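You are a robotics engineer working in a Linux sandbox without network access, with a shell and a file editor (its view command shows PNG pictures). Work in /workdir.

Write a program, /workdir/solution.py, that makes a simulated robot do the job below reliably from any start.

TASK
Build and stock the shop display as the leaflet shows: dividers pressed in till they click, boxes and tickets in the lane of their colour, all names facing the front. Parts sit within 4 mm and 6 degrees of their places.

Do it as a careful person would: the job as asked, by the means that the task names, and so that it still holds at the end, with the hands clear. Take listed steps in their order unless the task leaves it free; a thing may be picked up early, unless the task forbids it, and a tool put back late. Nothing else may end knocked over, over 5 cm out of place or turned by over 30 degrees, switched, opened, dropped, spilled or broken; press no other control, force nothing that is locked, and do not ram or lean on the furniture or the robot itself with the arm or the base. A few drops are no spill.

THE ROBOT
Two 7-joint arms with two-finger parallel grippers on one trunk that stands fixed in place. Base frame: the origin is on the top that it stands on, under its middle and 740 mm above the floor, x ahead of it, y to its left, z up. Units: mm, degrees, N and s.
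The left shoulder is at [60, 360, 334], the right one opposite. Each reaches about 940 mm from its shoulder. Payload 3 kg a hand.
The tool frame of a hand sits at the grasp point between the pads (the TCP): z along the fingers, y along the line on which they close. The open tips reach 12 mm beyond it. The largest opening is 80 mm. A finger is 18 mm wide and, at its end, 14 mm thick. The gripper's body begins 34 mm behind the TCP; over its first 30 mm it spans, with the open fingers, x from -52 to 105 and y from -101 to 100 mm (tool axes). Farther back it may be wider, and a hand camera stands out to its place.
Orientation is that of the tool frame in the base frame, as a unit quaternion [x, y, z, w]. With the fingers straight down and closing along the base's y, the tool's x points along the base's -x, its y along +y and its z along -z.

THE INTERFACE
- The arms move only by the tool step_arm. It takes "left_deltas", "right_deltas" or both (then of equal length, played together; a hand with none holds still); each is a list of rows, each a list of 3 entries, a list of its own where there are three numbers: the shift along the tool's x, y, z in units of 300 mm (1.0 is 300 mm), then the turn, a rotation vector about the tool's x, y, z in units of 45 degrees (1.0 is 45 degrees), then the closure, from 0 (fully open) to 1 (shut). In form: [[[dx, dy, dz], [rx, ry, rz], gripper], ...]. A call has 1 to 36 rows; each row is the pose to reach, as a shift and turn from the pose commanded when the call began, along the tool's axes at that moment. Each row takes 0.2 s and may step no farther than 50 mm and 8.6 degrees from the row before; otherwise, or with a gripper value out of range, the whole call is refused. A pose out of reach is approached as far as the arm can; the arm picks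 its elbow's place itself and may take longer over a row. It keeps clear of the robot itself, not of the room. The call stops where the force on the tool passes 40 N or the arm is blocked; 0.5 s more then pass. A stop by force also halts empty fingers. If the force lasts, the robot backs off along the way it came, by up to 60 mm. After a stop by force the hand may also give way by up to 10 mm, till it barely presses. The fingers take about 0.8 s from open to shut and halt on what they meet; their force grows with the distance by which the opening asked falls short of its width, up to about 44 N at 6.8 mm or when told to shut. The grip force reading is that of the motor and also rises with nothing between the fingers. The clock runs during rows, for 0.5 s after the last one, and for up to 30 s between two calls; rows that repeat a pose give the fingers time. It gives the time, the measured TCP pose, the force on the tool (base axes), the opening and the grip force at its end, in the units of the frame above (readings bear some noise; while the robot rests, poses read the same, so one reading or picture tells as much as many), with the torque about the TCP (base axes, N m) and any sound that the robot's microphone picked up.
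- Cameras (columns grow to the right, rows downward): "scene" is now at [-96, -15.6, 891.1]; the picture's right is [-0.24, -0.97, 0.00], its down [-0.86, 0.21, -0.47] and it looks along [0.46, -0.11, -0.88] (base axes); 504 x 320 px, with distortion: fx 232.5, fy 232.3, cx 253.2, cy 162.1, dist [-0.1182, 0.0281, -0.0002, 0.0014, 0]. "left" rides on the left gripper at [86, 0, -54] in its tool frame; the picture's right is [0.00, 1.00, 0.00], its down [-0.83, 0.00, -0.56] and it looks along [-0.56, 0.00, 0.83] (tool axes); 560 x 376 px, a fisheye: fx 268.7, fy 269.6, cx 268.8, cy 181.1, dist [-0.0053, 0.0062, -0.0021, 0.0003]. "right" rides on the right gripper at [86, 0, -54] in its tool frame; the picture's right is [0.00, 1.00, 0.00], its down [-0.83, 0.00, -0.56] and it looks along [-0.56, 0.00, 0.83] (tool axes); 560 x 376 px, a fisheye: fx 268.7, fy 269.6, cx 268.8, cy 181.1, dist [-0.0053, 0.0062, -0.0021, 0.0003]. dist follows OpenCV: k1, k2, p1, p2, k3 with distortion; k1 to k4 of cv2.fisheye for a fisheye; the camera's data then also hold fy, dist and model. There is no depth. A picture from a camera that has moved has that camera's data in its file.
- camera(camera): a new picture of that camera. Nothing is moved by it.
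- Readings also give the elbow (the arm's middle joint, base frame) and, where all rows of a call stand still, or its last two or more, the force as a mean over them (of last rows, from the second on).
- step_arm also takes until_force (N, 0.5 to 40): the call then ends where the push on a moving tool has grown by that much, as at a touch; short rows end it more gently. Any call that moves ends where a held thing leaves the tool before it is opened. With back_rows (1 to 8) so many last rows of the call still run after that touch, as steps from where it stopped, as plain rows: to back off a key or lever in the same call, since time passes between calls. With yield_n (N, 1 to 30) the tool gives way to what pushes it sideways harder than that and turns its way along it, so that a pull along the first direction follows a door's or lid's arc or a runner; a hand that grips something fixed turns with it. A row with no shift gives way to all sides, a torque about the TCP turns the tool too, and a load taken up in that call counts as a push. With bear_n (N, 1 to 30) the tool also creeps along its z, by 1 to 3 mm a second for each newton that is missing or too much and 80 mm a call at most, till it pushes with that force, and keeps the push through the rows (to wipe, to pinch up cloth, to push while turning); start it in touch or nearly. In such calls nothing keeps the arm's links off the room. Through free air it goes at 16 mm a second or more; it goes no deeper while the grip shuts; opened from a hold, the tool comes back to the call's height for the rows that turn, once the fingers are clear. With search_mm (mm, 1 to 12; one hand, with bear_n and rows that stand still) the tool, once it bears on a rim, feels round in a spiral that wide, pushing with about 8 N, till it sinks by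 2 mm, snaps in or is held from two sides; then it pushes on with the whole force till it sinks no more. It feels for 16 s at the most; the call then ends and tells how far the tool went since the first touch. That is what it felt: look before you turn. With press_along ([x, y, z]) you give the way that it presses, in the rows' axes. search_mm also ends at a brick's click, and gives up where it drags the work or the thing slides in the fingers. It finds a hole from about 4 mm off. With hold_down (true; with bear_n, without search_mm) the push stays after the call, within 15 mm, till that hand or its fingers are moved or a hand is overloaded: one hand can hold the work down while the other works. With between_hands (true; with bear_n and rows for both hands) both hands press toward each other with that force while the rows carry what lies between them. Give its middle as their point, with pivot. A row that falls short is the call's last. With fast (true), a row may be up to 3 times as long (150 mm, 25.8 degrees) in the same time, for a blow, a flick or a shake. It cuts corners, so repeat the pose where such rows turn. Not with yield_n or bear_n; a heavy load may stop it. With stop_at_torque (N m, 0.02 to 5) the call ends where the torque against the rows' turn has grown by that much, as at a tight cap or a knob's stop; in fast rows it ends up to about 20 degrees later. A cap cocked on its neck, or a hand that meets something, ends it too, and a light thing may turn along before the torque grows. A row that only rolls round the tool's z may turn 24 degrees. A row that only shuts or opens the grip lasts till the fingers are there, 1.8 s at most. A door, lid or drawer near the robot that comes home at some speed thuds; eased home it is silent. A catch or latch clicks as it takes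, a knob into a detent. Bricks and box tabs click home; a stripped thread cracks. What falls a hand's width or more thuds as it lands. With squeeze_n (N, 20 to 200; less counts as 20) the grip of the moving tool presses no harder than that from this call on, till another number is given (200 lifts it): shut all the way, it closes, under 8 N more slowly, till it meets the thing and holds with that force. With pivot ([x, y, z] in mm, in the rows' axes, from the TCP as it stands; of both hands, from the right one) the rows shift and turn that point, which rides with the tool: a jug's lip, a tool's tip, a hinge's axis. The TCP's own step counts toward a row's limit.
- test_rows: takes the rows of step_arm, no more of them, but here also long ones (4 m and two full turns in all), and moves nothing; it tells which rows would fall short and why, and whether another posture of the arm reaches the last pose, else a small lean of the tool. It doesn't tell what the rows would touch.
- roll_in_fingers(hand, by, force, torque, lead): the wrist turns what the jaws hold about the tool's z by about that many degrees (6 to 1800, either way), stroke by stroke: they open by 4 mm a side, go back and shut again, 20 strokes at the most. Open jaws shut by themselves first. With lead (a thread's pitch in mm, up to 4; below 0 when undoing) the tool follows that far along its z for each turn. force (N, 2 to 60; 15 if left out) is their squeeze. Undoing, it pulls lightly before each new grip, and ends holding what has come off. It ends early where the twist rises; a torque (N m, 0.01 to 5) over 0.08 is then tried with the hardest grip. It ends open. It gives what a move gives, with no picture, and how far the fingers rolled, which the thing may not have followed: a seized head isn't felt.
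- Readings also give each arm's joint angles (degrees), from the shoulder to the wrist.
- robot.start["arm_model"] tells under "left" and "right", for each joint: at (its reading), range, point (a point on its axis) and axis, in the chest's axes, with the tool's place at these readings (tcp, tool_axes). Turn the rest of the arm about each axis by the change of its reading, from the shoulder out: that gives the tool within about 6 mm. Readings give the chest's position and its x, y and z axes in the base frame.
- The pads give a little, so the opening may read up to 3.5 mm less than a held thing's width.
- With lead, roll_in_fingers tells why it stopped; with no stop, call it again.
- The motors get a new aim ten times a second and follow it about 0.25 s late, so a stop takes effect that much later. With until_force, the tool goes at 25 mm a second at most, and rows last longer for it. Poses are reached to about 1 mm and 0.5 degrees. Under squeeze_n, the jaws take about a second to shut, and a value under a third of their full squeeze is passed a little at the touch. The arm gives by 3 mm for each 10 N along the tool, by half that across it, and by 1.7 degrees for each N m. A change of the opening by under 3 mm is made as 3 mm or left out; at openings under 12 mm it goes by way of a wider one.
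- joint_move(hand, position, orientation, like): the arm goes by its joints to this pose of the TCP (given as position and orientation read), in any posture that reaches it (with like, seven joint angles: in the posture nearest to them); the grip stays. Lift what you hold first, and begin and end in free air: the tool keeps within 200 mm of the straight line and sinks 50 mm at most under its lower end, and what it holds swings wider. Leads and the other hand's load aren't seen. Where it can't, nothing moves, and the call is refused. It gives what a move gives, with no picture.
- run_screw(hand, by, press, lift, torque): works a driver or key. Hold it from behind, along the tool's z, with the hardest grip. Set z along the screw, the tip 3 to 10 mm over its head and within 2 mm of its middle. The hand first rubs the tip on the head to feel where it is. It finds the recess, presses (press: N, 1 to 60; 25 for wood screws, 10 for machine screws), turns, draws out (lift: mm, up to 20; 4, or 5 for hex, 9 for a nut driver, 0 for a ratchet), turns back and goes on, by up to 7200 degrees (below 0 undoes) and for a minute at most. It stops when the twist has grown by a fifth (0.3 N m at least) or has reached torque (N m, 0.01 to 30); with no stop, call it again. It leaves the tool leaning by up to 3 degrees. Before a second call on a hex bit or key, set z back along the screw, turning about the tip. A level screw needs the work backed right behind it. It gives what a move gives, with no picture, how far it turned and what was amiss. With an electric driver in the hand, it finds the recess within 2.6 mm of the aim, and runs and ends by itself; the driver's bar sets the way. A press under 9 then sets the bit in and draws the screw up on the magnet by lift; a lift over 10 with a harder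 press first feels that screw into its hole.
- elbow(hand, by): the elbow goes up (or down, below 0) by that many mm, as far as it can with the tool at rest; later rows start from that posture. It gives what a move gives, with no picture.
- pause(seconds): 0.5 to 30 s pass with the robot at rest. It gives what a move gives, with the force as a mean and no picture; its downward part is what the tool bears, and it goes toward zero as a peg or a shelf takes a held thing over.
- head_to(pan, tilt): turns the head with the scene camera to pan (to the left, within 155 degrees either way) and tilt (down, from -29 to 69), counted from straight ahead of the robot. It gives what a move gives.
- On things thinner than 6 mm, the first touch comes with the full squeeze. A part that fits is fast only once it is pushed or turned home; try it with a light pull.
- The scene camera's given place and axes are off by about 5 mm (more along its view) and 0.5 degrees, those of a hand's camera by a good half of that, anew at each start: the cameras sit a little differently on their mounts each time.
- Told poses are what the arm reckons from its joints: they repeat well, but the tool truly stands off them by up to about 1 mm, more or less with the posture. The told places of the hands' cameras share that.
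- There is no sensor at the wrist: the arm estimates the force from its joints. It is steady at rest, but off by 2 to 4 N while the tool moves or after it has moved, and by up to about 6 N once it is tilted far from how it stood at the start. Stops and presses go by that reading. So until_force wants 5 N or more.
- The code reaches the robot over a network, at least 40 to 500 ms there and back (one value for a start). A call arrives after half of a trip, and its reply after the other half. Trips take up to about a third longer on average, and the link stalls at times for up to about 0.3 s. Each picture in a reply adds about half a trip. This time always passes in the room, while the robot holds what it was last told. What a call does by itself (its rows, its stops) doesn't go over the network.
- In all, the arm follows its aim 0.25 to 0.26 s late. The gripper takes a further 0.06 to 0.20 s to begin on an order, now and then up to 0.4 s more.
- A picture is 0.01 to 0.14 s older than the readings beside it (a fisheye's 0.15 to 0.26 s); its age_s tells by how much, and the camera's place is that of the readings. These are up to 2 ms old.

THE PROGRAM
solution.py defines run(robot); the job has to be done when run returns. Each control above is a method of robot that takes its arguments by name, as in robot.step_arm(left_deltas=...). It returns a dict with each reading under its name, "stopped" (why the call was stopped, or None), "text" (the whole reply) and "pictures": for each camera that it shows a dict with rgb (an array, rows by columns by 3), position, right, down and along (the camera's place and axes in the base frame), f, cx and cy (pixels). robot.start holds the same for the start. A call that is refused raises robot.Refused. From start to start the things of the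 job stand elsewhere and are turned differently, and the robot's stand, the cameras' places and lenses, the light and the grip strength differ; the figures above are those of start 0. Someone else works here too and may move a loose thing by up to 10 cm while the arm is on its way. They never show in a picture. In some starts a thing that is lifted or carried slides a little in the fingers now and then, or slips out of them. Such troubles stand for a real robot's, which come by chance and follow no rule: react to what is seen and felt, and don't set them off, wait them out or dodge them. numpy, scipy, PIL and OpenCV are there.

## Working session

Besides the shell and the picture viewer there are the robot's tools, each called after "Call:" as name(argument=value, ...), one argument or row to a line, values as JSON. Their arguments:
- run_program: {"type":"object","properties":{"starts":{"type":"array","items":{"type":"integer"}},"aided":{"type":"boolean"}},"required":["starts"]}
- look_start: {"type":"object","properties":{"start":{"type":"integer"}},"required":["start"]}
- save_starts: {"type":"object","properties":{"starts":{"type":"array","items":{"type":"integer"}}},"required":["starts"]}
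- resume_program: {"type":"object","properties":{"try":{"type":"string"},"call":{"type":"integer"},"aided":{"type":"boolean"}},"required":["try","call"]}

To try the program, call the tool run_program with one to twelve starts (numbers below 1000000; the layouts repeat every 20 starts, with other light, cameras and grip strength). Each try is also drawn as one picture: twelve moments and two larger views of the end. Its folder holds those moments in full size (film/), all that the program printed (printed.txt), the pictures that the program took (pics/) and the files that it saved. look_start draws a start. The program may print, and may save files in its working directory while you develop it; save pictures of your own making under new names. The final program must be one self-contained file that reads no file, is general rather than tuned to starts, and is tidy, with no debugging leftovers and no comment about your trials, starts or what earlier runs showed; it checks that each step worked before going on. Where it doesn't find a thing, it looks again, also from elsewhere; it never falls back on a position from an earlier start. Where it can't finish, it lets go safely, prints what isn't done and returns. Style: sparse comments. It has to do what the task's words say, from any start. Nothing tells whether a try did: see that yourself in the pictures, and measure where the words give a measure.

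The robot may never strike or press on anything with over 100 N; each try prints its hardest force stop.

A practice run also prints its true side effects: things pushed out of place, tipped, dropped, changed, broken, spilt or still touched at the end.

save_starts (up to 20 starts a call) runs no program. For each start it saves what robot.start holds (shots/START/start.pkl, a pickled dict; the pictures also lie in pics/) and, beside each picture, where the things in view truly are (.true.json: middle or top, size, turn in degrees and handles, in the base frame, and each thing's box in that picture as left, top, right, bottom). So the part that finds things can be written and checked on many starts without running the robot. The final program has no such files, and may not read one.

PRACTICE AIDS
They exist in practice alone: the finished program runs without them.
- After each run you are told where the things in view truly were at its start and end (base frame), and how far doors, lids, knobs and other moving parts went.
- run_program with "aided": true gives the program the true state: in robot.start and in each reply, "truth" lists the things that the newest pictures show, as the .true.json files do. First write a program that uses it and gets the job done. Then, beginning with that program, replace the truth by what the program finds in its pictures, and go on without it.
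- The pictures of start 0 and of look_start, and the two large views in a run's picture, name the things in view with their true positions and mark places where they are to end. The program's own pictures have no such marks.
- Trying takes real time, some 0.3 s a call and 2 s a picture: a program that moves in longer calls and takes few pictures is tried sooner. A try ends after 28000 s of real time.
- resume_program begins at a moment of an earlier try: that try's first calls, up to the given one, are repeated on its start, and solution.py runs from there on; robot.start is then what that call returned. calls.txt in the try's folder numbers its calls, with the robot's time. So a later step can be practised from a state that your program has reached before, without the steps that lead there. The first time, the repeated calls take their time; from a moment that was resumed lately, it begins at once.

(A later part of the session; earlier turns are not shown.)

```bash
cd /workdir; wc -l src/*.py; cat src/a_geometry.py; cat src/b_vision.py
```

```text
  241 src/a_geometry.py
  463 src/b_vision.py
  162 src/c_arm.py
  296 src/d_plan.py
  505 src/e_job.py
   97 src/zz_dev.py
 1764 total
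"""Builds and stocks the shop display: dividers, rail, boxes, back panel, tickets."""
from collections import Counter
from contextlib import suppress
from dataclasses import dataclass, replace
from functools import lru_cache
from itertools import islice, product

import cv2
import numpy as np
from scipy.ndimage import gaussian_filter1d
from scipy.spatial.transform import Rotation

X, Y, Z = np.eye(3)
DOWN = np.diag([-1.0, 1.0, -1.0])


class Trouble(Exception):
    """A step did not work; the caller looks again and retries."""


class Blocked(Trouble):
    """The arm cannot get there."""


# ---------------------------------------------------------------- geometry

def rot(v):
    return cv2.Rodrigues(np.radians(np.asarray(v, float)))[0]


def rotvec(R):
    return Rotation.from_matrix(R[:3, :3]).as_rotvec(degrees=True)


def pose(t=(0, 0, 0), R=np.eye(3)):
    T = np.eye(4)
    T[:3, :3], T[:3, 3] = R, t
    return T


def inv(T):
    return pose(-T[:3, :3].T @ T[:3, 3], T[:3, :3].T)


def carry(T, points):
    return np.asarray(points, float) @ T[:3, :3].T + T[:3, 3]


def shifted(T, d):
    return pose(T[:3, 3] + d, T[:3, :3])


def at_height(T, z):
    return shifted(T, Z * (z - T[2, 3]))


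def backed(T, distance):
    return shifted(T, -distance * T[:3, 2])


def raised(tool, distance):
    """The tool, drawn up along the plane of its pads."""
    return shifted(tool, distance * unit(Z - tool[2, 1] * tool[:3, 1]))


def twist(v, about=np.zeros(3)):
    """Shift by v[:3] and turn by v[3:] about a point."""
    R = rot(v[3:])
    return pose(about + v[:3] - R @ about, R)


def unit(v):
    return v / (np.linalg.norm(v, axis=-1, keepdims=True) + 1e-9)


def cross(a, b):
    return np.array([a[1] * b[2] - a[2] * b[1], a[2] * b[0] - a[0] * b[2], a[0] * b[1] - a[1] * b[0]])


def angle(a, b):
    return np.degrees(np.arccos(np.clip(unit(a) @ unit(b), -1, 1)))


def heading(T):
    return np.degrees(np.arctan2(-T[0, 1], T[1, 1]))


def grid(*axes):
    return np.stack(np.meshgrid(*axes, indexing='ij'), -1).reshape(-1, len(axes))


def spread(lo, hi, step):
    return np.linspace(lo, hi, max(2, int(np.ceil((hi - lo) / step)) + 1))


class Prism:
    """A convex, anticlockwise (x, z) outline drawn out along y."""

    def __init__(self, outline, y0, y1):
        y0, y1 = sorted((y0, y1))
        p = np.array(outline, float)
        n = len(p)
        self.corners = np.array([(x, y, z) for y in (y0, y1) for x, z in p])
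        side = np.roll(p, -1, 0) - p
        self.normals = np.r_[unit(np.c_[side[:, 1], np.zeros(n), -side[:, 0]]), [-Y, Y]]
        self.offsets = np.r_[(self.normals[:n] * self.corners[:n]).sum(1), -y0, y1]
        self.edges = [e for i in range(n) for e in (
            (i, (i + 1) % n, i, n), (n + i, n + (i + 1) % n, i, n + 1), (i, n + i, i, (i - 1) % n))]


def block(x0, x1, y0, y1, z0, z1):
    (x0, x1), (z0, z1) = sorted((x0, x1)), sorted((z0, z1))
    return Prism([(x0, z0), (x1, z0), (x1, z1), (x0, z1)], y0, y1)


def drum(radius, y0, y1):
    turns = np.arange(16) * np.pi / 8
    return Prism(radius * np.c_[np.cos(turns), np.sin(turns)], y0, y1)


class Shape:
    """A union of prisms, with sample points on its edges."""

    def __init__(self, prisms, step=None):
        self.prisms = prisms
        corners = np.concatenate([p.corners for p in prisms])
        self.lo, self.hi = corners.min(0), corners.max(0)
        self.middle, self.radius = (self.lo + self.hi) / 2, np.linalg.norm(self.hi - self.lo) / 2
        self.corners = grid(*zip(self.lo, self.hi))
        if step:
            self.sample_edges(step)

    def distance(self, points):
        return np.min([(points @ p.normals.T - p.offsets).max(-1) for p in self.prisms], 0)

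    def sample_edges(self, step):
        rows = []
        for p in self.prisms:
            for a, b, f, g in p.edges:
                a, b = p.corners[a], p.corners[b]
                n = max(2, int(np.linalg.norm(b - a) / step))
                rows += [(a + (b - a) * (k + 0.5) / n, unit(b - a), p.normals[f], p.normals[g])
                         for k in range(n)]
        at, along, f, g = np.array(rows).transpose(1, 0, 2)
        t = (np.arange(24) + 0.5) * np.pi / 12
        ring = np.cos(t)[:, None, None] * f + np.sin(t)[:, None, None] * np.cross(along, f)
        buried = (self.distance(at + 0.2 * ring) < 0).sum(0)
        keep = (buried != 12) & (buried < 24)
        self.at, self.along, self.faces = at[keep], along[keep], np.stack([f, g])[:, keep]
        self.convex = buried[keep] < 12

    def hides(self, eye, points):
        d = points - eye
        near = 1 - 0.4 / np.linalg.norm(d, axis=1)
        hidden = np.zeros(len(points), bool)
        if not (np.linalg.norm(np.cross(unit(d), self.middle - eye), axis=1) < self.radius).any():
            return hidden
        for p in self.prisms:
            rate = d @ p.normals.T + 1e-9
            t = (p.offsets - 0.05 - p.normals @ eye) / rate
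            enter = np.where(rate < 0, t, -np.inf).max(1)
            leave = np.where(rate > 0, t, np.inf).min(1)
            hidden |= (enter < leave) & (enter < near) & (leave > 0)
        return hidden


# The kit. A part's x runs to its back, y to the left, z up from its foot.
LANES = {'teal': 54.0, 'orange': 0.0, 'purple': -54.0}
SLOTS = (81.0, 27.0, -27.0, -81.0)
BOARD = 9.0


def notched(height):
    cuts = [-91] + [y + s * 2.5 for y in sorted(SLOTS) for s in (-1, 1)] + [91]
    return [block(-2, 2, -91, 91, 14.3, height)] + [
        block(-2, 2, a, b, 0, 14.3) for a, b in zip(cuts[::2], cuts[1::2])]


def lane(y):
    return [block(-39.2, -6.2, y - 23.6, y + 23.6, 9, 21), block(-6.2, 39.2, y - 24.5, y + 24.5, 9, 44.4),
            block(-6.2, 1.6, y - 21.6, y + 21.6, 44.4, 50)]


BASE = Shape(
    [block(-62, 62, -96, 96, 0, 9)] + [b for y in LANES.values() for b in lane(y)]
    + [block(-39.2, 39.2, s * 84.6, s * 91, 9, 21) for s in (1, -1)]
    + [block(s * 53, s * 58, y - 2.8, y + 2.8, 9, 17) for s in (1, -1) for y in SLOTS], 4)
DIVIDER = Shape(
    [Prism([(-39.5, 0), (39.5, 0), (39.5, 60), (34.6, 66), (-35.8, 41.8), (-39.5, 35.5)], -2, 2),
     block(-44.5, -39.5, -2, 2, 0, 14), block(39.5, 44.5, -2, 2, 0, 14),
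     block(-52, -44.5, -2, 2, 0, 25.2), block(44.5, 52, -2, 2, 0, 38.5)], 2)
RAIL = Shape(notched(34) + [b for y in LANES.values() for b in (
    block(-9, -6, y - 23.5, y + 23.5, 0, 14), block(-6, -2, y - 23.5, y + 23.5, 0, 3))], 2.5)
FRAMED_RAIL = Shape(RAIL.prisms + [block(x, x + 3, -95, 95, 0, 4) for x in (-13, 3)]
                    + [block(-10, 3, y, y + 3, 0, 4) for y in (-95, 92)], 2.5)
PANEL = Shape(notched(152), 3)
BOX = Shape([block(-12.75, 12.75, -22.75, 22.75, 0, 71.8)], 2)
TICKET = Shape([block(-1.5, 1.5, -20, 20, 0, 38)], 1.5)
SHAPES = {
    'base': BASE, 'divider': DIVIDER, 'rail': RAIL, 'panel': PANEL, 'box': BOX, 'ticket': TICKET,
    'divider holder': Shape([block(a * 22, a * 38, b * 3, b * 7.4, 0, 14) for a in (1, -1) for b in (1, -1)], 2),
    'ticket holder': Shape([block(a * 2.4, a * 6.5, -18.6, 18.6, 0, 11.7) for a in (1, -1)], 1.5),
    'panel holder': Shape([block(a * 3, a * 8, b * 46, b * 64, 0, 14) for a in (1, -1) for b in (1, -1)], 2),
    # The kit's board and the shop's furniture, seen from the base.
    'board': Shape([block(-140, 140, -400, 400, -9, -1)], 10),
    'furniture': Shape([Prism([(155, -9), (400, -9), (400, 265), (355, 265)], 40, 600),
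                        block(235, 400, -640, -60, -9, 160), block(-400, 600, -700, -640, -9, 900)], 20),
    'column': Shape([drum(106, 0, 480)], 40),
    'unseen': Shape([block(-150, 150, 140, 440, 0, 75), block(-150, 150, -440, -140, 0, 70),
                     block(85, 130, -440, -165, 0, 155)], 20),
    'pole': Shape([block(-60, 65, -60, 60, 0, 900)], 20)}

# The hand, in the tool's frame.
BODY = [(-19, 19, 101, -64, -34), (-25, 25, 101, -100, -64), (-52, -19, 25, -82, -42), (74, 105, 16, -86, -47),
        (25, 74, 8, -98, -68), (-45, 45, 45, -220, -100)]
MOUNT = pose((86.2, 0, -54.5), np.array([[0, -0.8269, -0.5624], [1, 0, 0], [0, -0.5624, 0.8269]]))


def fingers(opening, grow=0.0):
    return [block(-x - grow, x + grow, s * (opening / 2 + y0 - grow), s * (opening / 2 + y1 + grow),
                  z0 - grow, z1 + grow)
            for s in (1, -1) for x, y0, y1, z0, z1 in (
                (9, 0, 14, -6, 12), (10, 6, 21, -14, -6), (10.5, 8, 27, -34, -14))]


@lru_cache(None)
def hand(opening):
    body = [block(x0 - 3, x1 + 3, -y - 3, y + 3, z0, z1 + 3) for x0, x1, y, z0, z1 in BODY]
    return Shape(body + fingers(opening), 6)


def hand_turn(yaw, tilt=0.0):
    """Fingers down, turned by yaw; a positive tilt lifts the camera's side."""
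    return rot(Z * yaw) @ rot(Y * tilt) @ DOWN


def aimed(target, yaw, down, distance):
    """The tool pose whose camera looks at the target."""
    R = hand_turn(yaw, down - 55.8)
    return pose(np.asarray(target) - R @ (distance * MOUNT[:3, 2] + MOUNT[:3, 3]), R)


class Thing:
    def __init__(self, kind, T, colour=None, shape=None):
        self.kind, self.shape, self.pose = kind, shape or SHAPES[kind], T
        self.colour = colour or kind
        self.quality = self.seen = self.evidence = self.inside = self.plain = 0.0
        self.placed = False

    def at(self, T):
        return Thing(self.kind, T, self.colour, self.shape)

    @property
    def middle(self):
        return carry(self.pose, self.shape.middle)

    @property
    def upright(self):
        return self.pose[2, 2] > 0.985

    @property
    def flat(self):
        return np.abs(self.pose[2, :3]).max() > 0.9995

    @property
    def heights(self):
        z = carry(self.pose, self.shape.at)[:, 2]
        return z.min(), z.max()

    def distance(self, points):
        return self.shape.distance(carry(inv(self.pose), points))

    def __str__(self):
        return self.kind if self.colour == self.kind else f'{self.colour} {self.kind}'


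# ---------------------------------------------------------------- pictures

def ramp(x, lo, hi):
    return np.clip((x - lo) / (hi - lo), 0, 1)


def sample(image, uv):
    flat = np.ascontiguousarray(uv, np.float32).reshape(-1, 2)
    padded = np.resize(flat, (len(flat) // 1024 + 1, 1024, 2))
    out = cv2.remap(image, padded, None, cv2.INTER_LINEAR)
    return out.reshape(-1, *image.shape[2:])[:len(flat)].reshape(uv.shape[:-1] + image.shape[2:])


# The lanes' colours against grey: red over green and blue over green.
TINTS = {'teal': (-1, 0), 'orange': (0.6, -0.8), 'purple': (0.5, 0.85)}


class View:
    def __init__(self, picture, arm=None):
        self.arm, self.rgb = arm, picture['rgb']
        axes = np.array([picture['right'], picture['down'], picture['along']]).T
        self.told = pose(picture['position'], Rotation.from_matrix(axes).as_matrix())
        self.focal = np.array([picture['f'], picture['fy']])
        self.centre = np.array([picture['cx'], picture['cy']])
        self.dist, self.fisheye = picture['dist'], picture['model'] == 'fisheye'
        soft = cv2.GaussianBlur(self.rgb.astype(np.float32), (0, 0), 0.7)
        self.tone = np.log(soft + 40)
        r, g, b = np.log(soft + 4).transpose(2, 0, 1)
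        self.hue = np.dstack([r - g, b - g, (r + g + b) / 3])
        self.open = np.pad(np.ones(np.subtract(r.shape, 10), np.float32), 5)
        self.maps = {}
        if arm:
            rows, columns = np.indices(r.shape)
            palm = [block(-19, 20, y, y + 20, -64, -33) for y in range(-100, 100, 20)]
            self.open *= np.hypot(columns - self.centre[0], rows - self.centre[1]) < 280
            self.open *= 1 - self.cover(palm + fingers(arm.opening, 1.0), arm.tool, 2)

    def camera(self):
        return self.told @ self.arm.mount_error if self.arm else self.told

    def lens(self, p):
        k = self.dist
        r = np.hypot(p[..., 0], p[..., 1]) + 1e-9
        if self.fisheye:
            t = np.minimum(np.arctan2(r, p[..., 2]), 1.6)
            bent = t * np.polyval([k[3], k[2], k[1], k[0], 1], t * t)
        else:
            t = r / np.maximum(p[..., 2], 1)
            bent = t * np.polyval([k[4], k[1], k[0], 1], t * t)
        return p[..., :2] * (bent / r)[..., None] * self.focal + self.centre

    def project(self, points):
        return self.lens(carry(inv(self.camera()), points))

    def cover(self, prisms, T, grow):
        mask = np.zeros(self.open.shape, np.uint8)
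        t = np.linspace(0, 1, 9)[:, None, None]
        for p in prisms:
            a, b = p.corners[np.array(p.edges)[:, :2].T]
            uv = self.project(carry(T, (a + t * (b - a)).reshape(-1, 3)))
            cv2.fillConvexPoly(mask, cv2.convexHull(np.round(uv).astype(np.int32)), 1)
        return cv2.dilate(mask, np.ones((2 * grow + 1,) * 2, np.uint8))

    def shows(self, points, others):
        seen = sample(self.open, self.project(points)) > 0.99
        for thing in others:
            back = inv(thing.pose)
            seen &= ~thing.shape.hides(carry(back, self.camera()[:3, 3]), carry(back, points))
        return seen

    def wood(self):
        if self.arm and self.arm.wood is not None:
            return self.arm.wood
        return np.median(self.hue[self.open > 0, :2], 0) + (0.18, -0.3)

    def likeness(self, colour):
        """How much each pixel looks like that colour, judged against the board's wood."""
        if colour not in self.maps:
            u, v = (self.hue[..., :2] - self.wood()).transpose(2, 0, 1)
            light = self.hue[..., 2]
            if colour == 'wood':
                like = ramp(-np.hypot(u, v), -0.16, -0.1)
            elif colour == 'header':
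                like = ramp(u, 0.3, 0.6) * ramp(v, 0.1, 0.25)
            elif colour == 'teal':
                like = ramp(-u, 0.42, 0.6)
            elif colour == 'orange':
                like = ramp(u - v, 0.25, 0.45) * ramp(-v, 0.05, 0.2)
            elif colour == 'purple':
                like = ramp(v + 0.5 * u, 0.45, 0.62) * ramp(v - u, 0.25, 0.4)
            elif colour == 'panel':
                like = ramp(u + 0.4 * v, 0.02, 0.1) * ramp(v, 0.13, 0.22) * ramp(u - v, -0.5, -0.38)
            else:
                around = cv2.morphologyEx(light, cv2.MORPH_CLOSE, np.ones((35, 35), np.uint8))
                dull = ramp(-np.hypot(u + 0.15, v - 0.3), -0.5, -0.35)
                if colour == 'rail':
                    grey = ramp(-np.hypot(u + 0.2, v - 0.37), -0.16, -0.09) * ramp(u + v, 0.07, 0.13)
                    like = np.maximum(grey, ramp(around - light, 0.3, 0.7) * dull)
                else:
                    like = (ramp(v - 0.5 * u, 0.09, 0.18) * ramp(-np.abs(u + 0.45 * v), -0.13, -0.07)
                            * ramp(light - around, -0.9, -0.6) * dull)
            self.maps[colour] = like.astype(np.float32)
        return self.maps[colour]

    def ink(self, colour, uv, seen):
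        """How far the print hides a part's own colour at these pixels."""
< truncated lines 391-442 >
...sponse

    def nearest(self, within):
        """The offset of the strongest edge nearby, and its weight."""
        s = self.strength
        peak = (s[:, 1:-1] >= s[:, 2:]) & (s[:, 1:-1] > s[:, :-2])
        score = peak * s[:, 1:-1] * np.exp(-0.5 * (self.steps[1:-1] / (0.6 * within)) ** 2)
        j, i = score.argmax(1) + 1, np.arange(len(s))
        a, b, c = s[i, j - 1], s[i, j], s[i, j + 1]
        offset = self.steps[j] + np.clip(0.25 * (a - c) / (a - 2 * b + c - 1e-9), -0.5, 0.5)
        return offset, peak.any(1) * ramp(b, 0.02, 0.12) * np.minimum(self.length, 1)

    def rates(self, T, moves, camera=False):
        """Pixels that each edge shifts by, for each small move of the thing or the camera."""
        back = inv(self.view.camera())
        return np.array([((self.view.lens(carry(inv(M) @ back @ T if camera else back @ T @ M, self.at))
                           - self.uv) * self.normal).sum(1) for M in moves]).T


def best_offset(rates, response):
    rng = np.random.default_rng(0)
    best, rows = np.zeros((1, rates.shape[1])), np.arange(len(rates))
    for scale, blur in ((1.0, 4.0), (0.4, 2.5), (0.15, 1.2), (0.06, 0.7)):
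        x = np.r_[best, best[rng.integers(len(best), size=1000)] + scale * rng.normal(size=(1000, best.shape[1]))]
        column = np.clip(np.round(2 * x @ rates.T).astype(int) + response.shape[1] // 2, 0, response.shape[1] - 1)
        score = gaussian_filter1d(response, blur, axis=1)[rows, column].mean(1) - 0.003 * (x ** 2).sum(1)
        best = x[np.argsort(-score)[:12]]
    return best[0]


def fit(thing, views, others, freedom, searches=1, calibrate=None):
    """Moves a copy of the thing onto the edges in the views. Each row of freedom is a likely twist."""
    freedom = np.diag(freedom) if np.ndim(freedom) == 1 else freedom
    thing = thing.at(thing.pose)
    moves = [twist(0.1 * row) for row in freedom]
    mounting = np.diag([3, 3, 3, 0.4, 0.4, 0.4])
    drift = np.zeros(len(moves) + (6 if calibrate else 0))
    for within in [None] * searches + [2.5, 1.8, 1.3, 1.3]:
        edges = [Edges(view, thing, others, 3 if within else 28) for view in views]
        edges = [e for e in edges if len(e.at)]
        if sum(len(e.at) for e in edges) < 12:
            return thing
        rates = 10 * np.concatenate([e.rates(thing.pose, moves) for e in edges])
        if calibrate:
            rates = np.c_[rates, 10 * np.concatenate(
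                [e.rates(thing.pose, [twist(0.1 * row) for row in mounting], True) for e in edges])]
        if within:
            offset, weight = np.concatenate([e.nearest(within) for e in edges], axis=1)
            x = np.zeros(len(drift))
            for _ in range(6):
                w = weight / (1 + ((offset - rates @ x) / (0.5 * within)) ** 2) ** 2
                x = np.linalg.solve(rates.T @ (rates * w[:, None]) + np.eye(len(x)), rates.T @ (w * offset) - drift)
        else:
            every = len(rates) // 700 + 1
            x = best_offset(rates[::every], np.concatenate([e.response(thing.colour) for e in edges])[::every])
        drift += x
        thing.pose = thing.pose @ twist(x[:len(moves)] @ freedom)
        if calibrate:
            calibrate.mount_error = calibrate.mount_error @ twist(x[len(moves):] @ mounting)
    length = np.concatenate([np.minimum(e.length, 1) for e in edges])
    outline = length * np.concatenate([e.outline for e in edges])
    hit = (np.abs(offset - rates @ x) < 1.0) * ramp(weight / (length + 1e-9), 0, 0.3)
    thing.seen = outline.sum()
    thing.quality = hit @ outline / (thing.seen + 5)
    thing.evidence = (hit - 0.4) @ length
    if thing.kind != 'base':
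        inside = np.concatenate([sample(e.view.likeness(thing.colour), e.uv - 2 * e.normal) for e in edges])
        thing.inside = inside @ outline / (thing.seen + 1e-9)
        thing.quality *= ramp(thing.inside, 0, 0.45)
    return thing


def standing(kind, colour, views, others, lo, hi, count):
    """Upright poses on the board where the views agree on the thing's colour, and not around it."""
    shape, cell = SHAPES[kind], 2.0
    levels = shape.hi[2] * np.array([0.3, 0.6, 0.9])
    xs, ys = (np.arange(lo[k], hi[k], cell) for k in (0, 1))
    points = grid(xs, ys, BOARD + levels)
    votes, counts = 0, 0
    for view in views:
        free = view.open.copy()
        for thing in others:
            free *= 1 - view.cover(thing.shape.prisms, thing.pose, 1)
        both = sample(np.dstack([free * (2 * view.likeness(colour) - 1), free]), view.project(points))
        votes, counts = votes + both[:, 0], counts + both[:, 1]
    votes = (votes / (counts + 0.7)).reshape(len(xs), len(ys), -1).astype(np.float32)
    rest = pose(-shape.middle * (1, 1, 0))
    half = int(np.linalg.norm((shape.hi - shape.lo)[:2]) / 2 / cell) + 6
    span = cell * np.arange(-half, half + 1)
    gap = shape.distance(carry(inv(rest), grid(span, span, levels))).reshape(len(span), len(span), -1)
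    inner, rim = ramp(-gap, -1, 0.5), (gap > 4) & (gap < 10)
    kernel = (inner / inner.sum() - 0.6 * rim / rim.sum()).astype(np.float32)
    yaws = np.arange(0, 360 if kind == 'divider' else 180, 180 // (half + 4))
    scores = []
    for yaw in yaws:
        turned = cv2.warpAffine(kernel, cv2.getRotationMatrix2D((half, half), int(yaw), 1), kernel.shape[:2])
        turned = turned.reshape(kernel.shape)
        scores.append(sum(cv2.filter2D(votes[..., k], -1, turned[..., k], borderType=cv2.BORDER_REPLICATE)
                          for k in range(len(levels))))
    best, turn = np.max(scores, 0), yaws[np.argmax(scores, 0)]
    found = []
    while len(found) < count and best.max() > 0.28:
        i, j = np.unravel_index(best.argmax(), best.shape)
        found.append(Thing(kind, pose((xs[i], ys[j], BOARD), rot(Z * turn[i, j])) @ rest, colour))
        cv2.circle(best, (int(j), int(i)), 10, -1, -1)
    return found


def skin(shape, step):
    """Points on the faces of a shape's bounds, with normals as long as the area that each stands for."""
    size = shape.hi - shape.lo
    points, normals = [], []
    for (k, axis), sign in product(enumerate((X, Y, Z)), (-1, 1)):
        cells = np.where(axis, 1, np.ceil(size / step))
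        at = shape.lo + (grid(*map(np.arange, cells)) + 0.5) * size / cells
        at = at[shape.distance(at) < 3] + sign * axis * size / 2
        points += list(at - shape.middle)
        normals += [sign * axis * size.prod() / size[k] / cells.prod()] * len(at)
    return np.array(points), np.array(normals)


def tumbled(kind, colour, views, others, furniture, lo, hi, count):
    """Poses, any way up, in which the thing's outline covers most of its colour and little else."""
    shape, rng = SHAPES[kind], np.random.default_rng(0)
    at, normals = skin(shape, np.sqrt((shape.hi - shape.lo) @ np.roll(shape.hi - shape.lo, 1) / 45))
    maps = [view.votes(colour, others) for view in views]

    def score(turns, middles):
        R = turns.as_matrix().transpose(0, 2, 1)
        middles[:, 2] = np.maximum(middles[:, 2], -(at @ R)[..., 2].min(1))
        points = at @ R + middles[:, None]
        return sum((np.maximum((unit(view.camera()[:3, 3] - points) * (normals @ R)).sum(-1), 0)
                    * sample(votes, view.project(points))).sum(1) for view, votes in zip(views, maps))

    seeds = grid(np.arange(lo[0], hi[0], 5), np.arange(lo[1], hi[1], 5), np.arange(3, 100, 7))
    agreed = np.mean([sample(cv2.blur(votes, (9, 9)), view.project(seeds)) for view, votes in zip(views, maps)], 0)
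    seeds, agreed = seeds[agreed > 0.2], (agreed - seeds[:, 2] / 1000)[agreed > 0.2]
    agreed[np.any([thing.distance(seeds) < 0 for thing in others + furniture], 0)] = 0
    found = []
    while len(found) < count and agreed.max(initial=0) > 0.2:
        seed = seeds[agreed.argmax()]
        turns = Rotation.from_quat(rng.normal(size=(3000, 4)))
        turns = Rotation.concatenate([turns[:1500], Rotation.from_rotvec(rng.uniform(0, 7, (1500, 1)) * Z)
                                      * Rotation.create_group('O')[rng.integers(24, size=1500)]])
        middles = seed + rng.normal(size=(3000, 3)) * (0.35 * shape.radius, 0.35 * shape.radius, 5)
        for keep, scale in ((80, 1), (50, 0.8), (30, 0.6), (20, 0.4), (10, 0.25), (5, 0.15)):
            best = np.resize(np.argsort(-score(turns, middles))[:keep], 1000)
            noise = scale * rng.normal(size=(2, 1000, 3)) * (np.arange(1000) >= keep)[:, None]
            turns = Rotation.from_rotvec(8 / shape.radius * noise[0]) * turns[best]
            middles = middles[best] + 5 * noise[1]
        k = score(turns, middles).argmax()
        found.append(Thing(kind, pose(middles[k], turns[k].as_matrix()) @ pose(-shape.middle), colour))
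        agreed[(found[-1].distance(seeds) < 10) | (np.linalg.norm(seeds - seed, axis=1) < 25)] = 0
    return found


STANDING = {'box': [4, 4, 0.7, 0.5, 0.5, 8], 'ticket': [3, 3, 0.7, 0.7, 3, 6], 'divider': [4, 3, 0.7, 2, 0.3, 3],
            'rail': [3, 5, 0.7, 0.3, 1, 2], 'panel': [4, 5, 0.7, 0.3, 3, 2]}
# What is printed on the parts: how much of each patch is inked, and where it lies.
PRINT = {'box': [(1.0, block(-14, -12, -19.5, 19.5, 23.8, 50.2)), (0.35, block(-14, -12, -18, 18, 57, 63.5)),
                 (0.9, block(12, 14, -18.5, 18.5, 4.5, 27)), (0.15, block(12, 14, -19, 19, 33, 66)),
                 (0.35, block(-2.2, 2.2, -19, 19, 71, 73))]
         + [(0.8, block(-14, -12, y - 2.5, y + 2.5, 11.4, 16.4)) for y in (-13.8, -4.6, 4.6, 13.8)],
         'ticket': [(1.0, block(-2, -1, -16, 16, 21, 34.5)), (0.3, block(-2, -1, -14, 14, 13.5, 19))],
         'panel': [(1.0, block(-3, -1, -91, 91, 112, 152))]}


def twists_about(point, axes, sizes):
    """Shifts along and turns about three axes through a point."""
    rows = np.diag(np.asarray(sizes, float)).reshape(6, 2, 3) @ axes.T
    rows[:, 0] -= np.cross(np.radians(rows[:, 1]), point)
    return rows.reshape(6, 6)


def looseness(thing):
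    """The twists by which a thing at rest may be off its supposed pose."""
    if thing.upright:
        return np.diag(STANDING[thing.kind])
    sizes = [4, 4, 0.7, 0.5, 0.5, 5] if thing.flat else [4, 4, 3, 4, 4, 5]
    return twists_about(thing.shape.middle, thing.pose[:3, :3].T, sizes)


def flips(thing):
    return [thing.pose @ twist(np.r_[0, 0, 0, v], thing.shape.middle) for v in (0 * Z, 180 * X, 180 * Z, 180 * Y)]


def laid_flat(thing):
    """The thing as it would rest on its lowest face, on the board or the table."""
    axes = thing.pose[:3, :3].T
    up = max(np.r_[axes, -axes], key=lambda axis: axis[2])
    thing = thing.at(twist(np.r_[0, 0, 0, unit(np.cross(up, Z)) * angle(up, Z)], thing.middle) @ thing.pose)
    low = thing.heights[0]
    return thing.at(shifted(thing.pose, Z * (BOARD * (low > BOARD / 2) - low)))


def read_print(thing, views, others):
    """Turns a symmetric thing the way its print shows; also tells how plain that is, from 0 to 1."""
    shape, step = thing.shape, thing.shape.radius / 40
    at, normals = skin(shape, step)
    inner = ((np.abs(at) < shape.hi - shape.middle - 2) | (normals != 0)).all(1)
    at, normals = carry(thing.pose, at[inner] + shape.middle), unit(normals[inner]) @ thing.pose[:3, :3].T
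    weight, ink = 1e-9, 0
    for view in views:
        sight = view.camera()[:3, 3] - at
        w = (ramp((unit(sight) * normals).sum(1), 0.15, 0.6) * ramp(step / np.linalg.norm(sight, axis=1), 0.001, 0.006)
             * view.shows(at, others) * (at[:, 2] > BOARD + 13 * thing.upright))
        if w.any():
            weight, ink = weight + w, ink + w * view.ink(thing.colour, view.project(at), w > 0)
    poses = flips(thing)
    if thing.kind == 'ticket':
        poses += flips(thing.at(thing.pose @ twist(np.r_[0, 0, 0, 90 * X], shape.middle)))
    prints = np.array([sum(level * (Shape([patch]).distance(carry(inv(T), at)) < 0) for level, patch in PRINT[thing.kind])
                       for T in poses])
    misfit = (np.minimum(weight, 1) * (prints - ink / weight) ** 2).sum(1) - 25 * np.array([T[2, 2] for T in poses])
    best = misfit.argmin()
    difference = (np.minimum(weight, 1) * (prints - prints[best]) ** 2).sum(1)
    rivals = [k for k, T in enumerate(poses) if k != best and (T[2, 2] > 0.9 or poses[best][2, 2] < 0.9)]
    thing.pose = poses[best]
    return ((misfit - misfit[best]) / (difference + 60))[rivals].min()


def settle(guess, views, others):
    """Fits a thing from a rough pose, whichever way round; plain tells how sure that is."""
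    kind = guess.kind
    ways = [guess.pose] if kind in PRINT else flips(guess)[::2 if guess.upright else 1]
    shapes = [RAIL, FRAMED_RAIL] if kind == 'rail' and guess.upright else [SHAPES[kind]]
    fits = [max((fit(Thing(kind, T, guess.colour, shape), views, others, looseness(guess), 2) for shape in shapes),
                key=lambda t: t.evidence) for T in ways]
    best, *rest = sorted(fits, key=lambda t: -t.evidence)
    flat = laid_flat(best)
    if not guess.upright and np.linalg.norm(flat.middle - best.middle) < 4 and np.abs(best.pose[2, :3]).max() > 0.99:
        flat = fit(flat, views, others, looseness(flat) / 2)
        best = flat if flat.evidence > 0.85 * best.evidence else best
    if rest:
        best.plain = 1 - rest[0].evidence / max(best.evidence, 1)
    return best


def sift(found, others, count):
    """The best fits that are clear of each other and of known things."""
    kept = []
    for thing in sorted(found, key=lambda t: -t.quality - 0.12 * t.upright):
        core = carry(thing.pose, (thing.shape.at + thing.shape.middle) / 2)
        if thing.quality > 0.5 and all((other.distance(core) < 0).mean() < 0.05 for other in others + kept):
            kept.append(thing)
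    return kept[:count]


def detect(kind, colour, views, others, furniture, lo, hi, count):
    found = [settle(guess, views, others) for guess in standing(kind, colour, views, others, lo, hi, count + 3)]
    sure = [thing for thing in sift(found, others + furniture, count) if thing.quality > 0.75]
    if len(sure) < count:
        found += [settle(guess, views, others + sure)
                  for guess in tumbled(kind, colour, views, others + sure, furniture, lo, hi, count - len(sure) + 2)]
    return sift(found, others + furniture, count)


def spot_base(view):
    """The base's rough pose, from its three coloured lanes."""
    places = grid(np.arange(150, 600, 4), np.arange(-350, 350, 4), [BOARD])
    best = (0.6, None)
    for yaw in range(-45, 46, 5):
        R = rot(Z * yaw)
        shares = []
        for colour, lane in LANES.items():
            tops = np.array([(x, lane + y, 21 if x < -6 else 44) for x in (-35, -20, 5, 20, 35) for y in (-18, 0, 18)])
            shares.append(sample(view.likeness(colour), view.project(places[:, None] + tops @ R.T)).mean(1))
        score = np.mean(shares, 0) * (np.min(shares, 0) > 0.4) - abs(yaw) / 1000
        if score.max() > best[0]:
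            best = score.max(), pose(places[score > score.max() - 0.03].mean(0), R)
    return best[1]
```

```bash
cd /workdir; cat src/c_arm.py; cat src/zz_dev.py; cat dev/build.sh dev/resume.sh
```

```text
# ---------------------------------------------------------------- arms

UPPER_ARM, FOREARM, FLANGE = 327, 393, 207


class Arm:
    def __init__(self, robot, name):
        self.robot, self.name = robot, name
        self.side = 1 if name == 'left' else -1
        self.shoulder = np.array([60.0, 360 * self.side, 334])
        self.home = self.aloft(135 if name == 'left' else 0)
        self.limit = -215 if name == 'left' else -360
        self.mount_error, self.wood, self.base = np.eye(4), None, None
        self.load, self.hold, self.width, self.origin = None, None, 0, None
        self.heard = ''
        self.read(robot.start)
        self.aim = self.tool
        self.asked = min(self.opening, 80.0)

    def read(self, reply):
        name = self.name
        self.tool = pose(reply[name + '_position'], Rotation.from_quat(reply[name + '_orientation']).as_matrix())
        self.force = np.array(reply[name + '_contact_force'])
        self.opening, self.sag = reply[name + '_grip_width'], abs(reply[name + '_joint angles'][2])
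        self.heard += ' '.join(line for line in reply['text'].split('\n') if line.startswith('heard'))

    def bearing(self, T):
        x, y, _ = backed(T, FLANGE)[:3, 3] - self.shoulder
        return np.degrees(np.arctan2(y, x))

    def split(self, T):
        """The tool's lean, its turn, and the turn's distance from the middle of the wrist's range."""
        axis = cross(-Z, T[:3, 2])
        lean = unit(axis) * np.degrees(np.arctan2(np.linalg.norm(axis), -T[2, 2]))
        middle = self.bearing(T) - 45 * self.side
        off = (heading(rot(-lean) @ T[:3, :3]) - middle + 180) % 360 - 180
        return lean, middle + off, off

    def stretch(self, T):
        flange = backed(T, FLANGE)[:3, 3] - self.shoulder
        out = unit(flange * (1, 1, 0))
        return np.linalg.norm(flange - 88 * unit(out - (out @ T[:3, 2]) * T[:3, 2]))

    def roll(self, T):
        """How far the last joint is from the middle of its range, with the elbow straight up."""
        flange = backed(T, FLANGE)[:3, 3] - self.shoulder
        hinge = unit(cross(Z, flange))
        for _ in range(3):
            wrist = flange - 88 * cross(T[:3, 2], hinge)
            far = np.clip(np.linalg.norm(wrist), 100, 715)
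            dip = 12 + np.degrees(np.arccos((far ** 2 + FOREARM ** 2 - UPPER_ARM ** 2) / (2 * far * FOREARM)))
            hinge = unit(cross(rot(dip * unit(cross(Z, wrist))) @ wrist, T[:3, 2]))
        rough = self.split(T)[2]
        roll = np.degrees(np.arctan2(-hinge @ T[:3, 0], hinge @ T[:3, 1])) + 45 * self.side
        return max(abs(rough), abs(rough + (roll - rough + 180) % 360 - 180))

    def reaches(self, T):
        return (T[2, 2] < -0.25 and T[1, 3] * self.side > self.limit and 220 < self.stretch(T) < 705
                and self.roll(T) < 155)

    def strain(self, T):
        return max(0, self.roll(T) - 125) / 20 + self.stretch(T) / 400

    def outward(self, T):
        """The pose, moved away from the shoulder if the elbow cannot fold that far."""
        for _ in range(30):
            if self.stretch(T) > 220:
                break
            T = shifted(T, 6 * unit((T[:3, 3] - self.shoulder) * (1, 1, 0)))
        return T

    def aloft(self, bearing, off=0.0):
        """An upright pose at the shoulder's height, in that direction from it."""
        return pose(self.shoulder + rot(Z * bearing) @ (430, 0, -14), hand_turn(bearing - 45 * self.side + off))

    def above(self, T):
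        """The pose aloft that is nearest to T and clear of the wall."""
        bearing = np.clip(self.bearing(T), -60 if self.side > 0 else -20, 60)
        return self.aloft(bearing, np.clip(self.split(T)[2], -140, 140))

    def line(self, A, B, step=35.0, turn=7.5):
        (lean0, yaw0, _), (lean1, yaw1, _) = self.split(A), self.split(B)
        d = B[:3, 3] - A[:3, 3]
        n = int(np.ceil(max(1, np.linalg.norm(d) / step,
                            np.hypot(np.linalg.norm(lean1 - lean0), yaw1 - yaw0) / turn)))
        return [pose(A[:3, 3] + d * t, rot(lean0 + (lean1 - lean0) * t) @ hand_turn(yaw0 + (yaw1 - yaw0) * t))
                for t in np.arange(1, n + 1) / n]

    def through(self, goals, step=35.0, turn=7.5):
        return [T for A, B in zip([self.aim] + list(goals), goals) for T in self.line(A, B, step, turn)]

    def rows(self, path):
        back, rows, turn = inv(self.aim), [], np.zeros(3)
        for D in (back @ T for T in path):
            v = rotvec(D)
            turn = min(v, v - 360 * unit(v), key=lambda w: np.linalg.norm(w - turn))
            rows.append([list(D[:3, 3] / 300), list(turn / 45), float(1 - self.asked / 80)])
        return {self.name + '_deltas': rows}

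    def manages(self, goals):
        """Asks the robot whether the arm gets through these poses."""
        path = self.through(goals, 200, 45)
        try:
            return 'short' not in self.robot.test_rows(**self.rows(path))['text']
        except self.robot.Refused:
            return False

    def play(self, path, touching=False, **options):
        """Runs through the poses; True if the guard on the force ended the move."""
        while path:
            back = inv(self.aim)
            n = next((k for k, T in enumerate(path[:36]) if np.linalg.norm(rotvec(back @ T)) > 165), 36)
            part, path = path[:n], path[n:]
            reply = self.robot.step_arm(**self.rows(part), **options)
            self.read(reply)
            start, self.aim = self.aim, part[-1]
            miss = self.tool[:3, 3] - self.aim[:3, 3]
            skew = rotvec(self.tool @ inv(self.aim))
            if reply['stopped']:
                self.aim = self.tool
                if 'until_force' in options and 'the force on the tool' in reply['stopped']:
                    return True
                raise (Blocked if 'blocked' in reply['stopped'] else Trouble)(reply['stopped'].split(';')[0])
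            if touching:
                continue
            if np.linalg.norm(miss) > 5 or np.linalg.norm(skew) > 3:
                self.aim = self.tool
                raise Blocked(f'the {self.name} arm fell short')
            # Rows count from the commanded pose, which is only known through the readings.
            gain = min(1.0, 0.4 + np.linalg.norm(self.aim[:3, 3] - start[:3, 3]) / 300)
            self.aim = pose(self.aim[:3, 3] + gain * miss, rot(0.3 * skew) @ self.aim[:3, :3])
        return False

    def move(self, *goals, step=35.0, **options):
        return self.play(self.through([T for goal in goals for T in (goal, goal)], step), **options)

    def swing(self, T):
        """Goes by the joints, into the posture with the elbow straight up."""
        if abs(self.bearing(T) - self.bearing(self.aim)) > 105:
            self.swing(self.aloft((self.bearing(T) + self.bearing(self.aim)) / 2))
        like = [-self.side * self.bearing(T), 0, 0, 140, 0, 45, self.side * self.split(T)[2] - 45]
        try:
            reply = self.robot.joint_move(hand=self.name, position=list(T[:3, 3]), like=like,
                                          orientation=list(Rotation.from_matrix(T[:3, :3]).as_quat()))
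        except self.robot.Refused:
            raise Blocked(f'the {self.name} arm cannot swing round') from None
        self.read(reply)
        self.aim = self.tool if reply['stopped'] else T
        if reply['stopped']:
            raise Blocked(reply['stopped'].split(';')[0])

    def grip(self, opening, **options):
        self.asked = opening
        self.play([self.aim] * 2, touching=True, **options)

    def holds(self):
        return self.opening > max(self.width - 4, 1.5)

    def look(self):
        return View(self.robot.camera(camera=self.name)['pictures'][self.name], self)

# ---- dev hook
import pickle as _pickle, traceback as _tb
np.set_printoptions(precision=2, suppress=True, linewidth=200, legacy='1.25')
_run = run
_spy = None
def note(*a):
    with open('notes.txt', 'a') as f: print(f'[{len(_spy.log) - 1}]', *a, file=f)
def truth(t):
    tr = [x for x in _spy.log[-1][2].get('truth', []) if x['name'].endswith(t.kind)]
    if not tr: return ''
    x = min(tr, key=lambda x: np.linalg.norm(t.middle - x['centre']))
    return f"<err {(t.middle - x['centre']).round(1)} yaw {(heading(t.pose) - x['yaw'] - 90 + 180) % 360 - 180:.0f} tilt {x['tilt']}>"
class _Spy:
    def __init__(s, r): s._r = r; s.start = r.start; s.Refused = r.Refused; s.log = [('start', {}, r.start)]
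    def __getattr__(s, n):
        def f(**k):
            try: out = getattr(s._r, n)(**k)
            except s.Refused as e:
                s.log.append((n, k, {'refused': str(e), 'pictures': {}})); note('REFUSED', n, str(e)[:200]); raise
            keep = {a: b for a, b in out.items() if a != 'pictures'}
            keep['pictures'] = {c: {a: (b if a != 'rgb' else cv2.imencode('.png', b)[1]) for a, b in p.items()} for c, p in out['pictures'].items()}
            s.log.append((n, k, keep))
            if out.get('stopped') and 'as much as was asked' not in out['stopped']: note('STOP', out['stopped'])
            if n == 'test_rows' and 'short' in out['text']: note('TEST', out['text'][:130])
            if 'right_elbow' in out:
                s.last = out
                if out['right_elbow'][1] < -450: note('WIDE', out['right_elbow'], out['right_joint angles'])
            return out
        return f
def run(robot):
    global _spy
    _spy = _Spy(robot)
    try: _run(_spy)
    except SystemExit: pass
    finally: _pickle.dump(_spy.log, open('log.pkl', 'wb'))
_snaps = []
_RESUME = None
_ARM = ('mount_error', 'wood', 'base', 'aim', 'asked')
def _dump(job):
    b = job.bench; f = lambda t: dict({k: v for k, v in vars(t).items() if k != 'shape'}, framed=t.shape is FRAMED_RAIL)
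    return _pickle.dumps(dict(base=f(b.base), things=[f(t) for t in b.things], holders=[f(t) for t in b.holders], fixed=[f(t) for t in b.fixed], furniture=[f(t) for t in b.furniture], bare=b.bare.astype(np.float16),
        arms=[{k: getattr(a, k) for k in _ARM} for a in job.arms], active=job.arms.index(job.active), done=job.done))
def _restore(job, s):
    s = _pickle.loads(s); b = job.bench
    def g(d):
        t = Thing(d['kind'], d['pose'], d['colour'], FRAMED_RAIL if d.get('framed') else None); vars(t).update(d); return t
    b.base = g(s['base']); b.bare = s['bare'].astype(float)
    for k in ('things', 'holders'): setattr(b, k, [g(d) for d in s[k]])
    b.furniture = [Thing('furniture', b.base.pose), Thing('board', b.base.pose)]
    for a, d in zip(job.arms, s['arms']): d.pop('home', 0); vars(a).update(d)
    job.active = job.arms[s['active']]; job.done = s.get('done', [])
_install, _ready, _next, _play, _bring = Job.complete, Job.get_ready, Job.next_plan, Arm.play, Job.bring
_DROPS = globals().get('_DROPS', {})
_drop = dict(left=None, n=0, rng=None, picks=None)
def _inst(job, stage):
    k = STAGES.index(stage)
    if _RESUME and k > _RESUME[2]: raise SystemExit
    try: _install(job, stage)
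    except Trouble as t: note('GAVE UP', k, t); print('GAVE UP', k, t)
def _snap(job, tag):
    _snaps.append((tag, len(_spy.log) - 1 + (_RESUME[3] if _RESUME else 0), _dump(job))); _pickle.dump(_snaps, open('snaps.pkl', 'wb'))
_find, _around = Job.find, Job.look_around
def _fnd(job, *a):
    _snap(job, len(_spy.log) - 1); return _find(job, *a)
def _arnd(job, point, *a):
    _snap(job, ('around', len(_spy.log) - 1, point)); return _around(job, point, *a)
def _nxt(job, things, goal):
    t0 = __import__('time').time(); plan = _next(job, things, goal)
    note('plan', [(str(m.thing), m.arm.name, m.grip.pose[:3, 3].round().tolist(), m.grip.width, m.target[:3, 3].round().tolist()) for m in plan], round(__import__('time').time() - t0))
    return plan
def _rdy(job):
    if _RESUME:
        _restore(job, __import__('zlib').decompress(__import__('base64').b64decode(_RESUME[1])))
        if _RESUME[4] is not None: job.look_around(np.array(_RESUME[4]))
    else: _ready(job)
def _brng(job, arm, T):
    if _drop['rng'] is None:
        _drop['rng'] = rng = np.random.default_rng(int(_spy.start['pictures']['scene']['rgb'].sum()))
        _drop['picks'] = {k: int(rng.integers(n)) for k, n in _DROPS.items()}
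    k = arm.load.kind
    if k in _drop['picks']:
        if _drop['picks'][k] == 0: _drop['left'] = _drop['rng'].uniform(70, 160)
        _drop['picks'][k] -= 1
    try: _bring(job, arm, T)
    finally: _drop['left'] = None
def _ply(arm, path, **o):
    if _drop['left'] is not None and arm.load:
        p = arm.aim[:3, 3]
        for i, T in enumerate(path):
            _drop['left'] -= np.linalg.norm(T[:3, 3] - p); p = T[:3, 3]
            if _drop['left'] < 0:
                _drop['left'] = None; _play(arm, path[:i + 1], touching=True); a = arm.asked
                arm.asked = arm.width + 12; _play(arm, [arm.aim] * 4, touching=True); arm.asked = a; _play(arm, [arm.aim] * 2, touching=True)
                note('DROPPED', str(arm.load), arm.tool[:3, 3]); raise Trouble('the held thing left the tool')
    return _play(arm, path, **o)
Job.complete, Job.get_ready, Job.find, Job.look_around, Job.next_plan, Job.bring, Arm.play = _inst, _rdy, _fnd, _arnd, _nxt, _brng, _ply
#!/bin/bash
# build.sh [final]
cd /workdir
if [ "$1" = final ]; then cat src/[a-y]_*.py > solution.py; else cat src/[a-y]_*.py $1 src/zz_dev.py > solution.py; fi
python -m py_compile solution.py && wc -l solution.py
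#!/bin/bash
# resume.sh RUN LOGCALL [LASTSTAGE] : resumes at the last snapshot at or before that log index
cd /workdir; dev/build.sh $EXTRA >/dev/null
python - "$@" <<'P'
import sys,pickle,zlib,base64
run,k=sys.argv[1],int(sys.argv[2]); last=int(sys.argv[3]) if len(sys.argv)>3 else 99
tag,call,s=[x for x in pickle.load(open(f'runs/{run}/snaps.pkl','rb')) if (x[0] if isinstance(x[0],int) else x[0][1])<=k][-1]
pt=None if isinstance(tag,int) else [float(v) for v in tag[2]]
open('solution.py','a').write(f'_RESUME = ({k}, {base64.b64encode(zlib.compress(s))!r}, {last}, {call}, {pt})\n'); print('tag',tag,'call',call)
P
```

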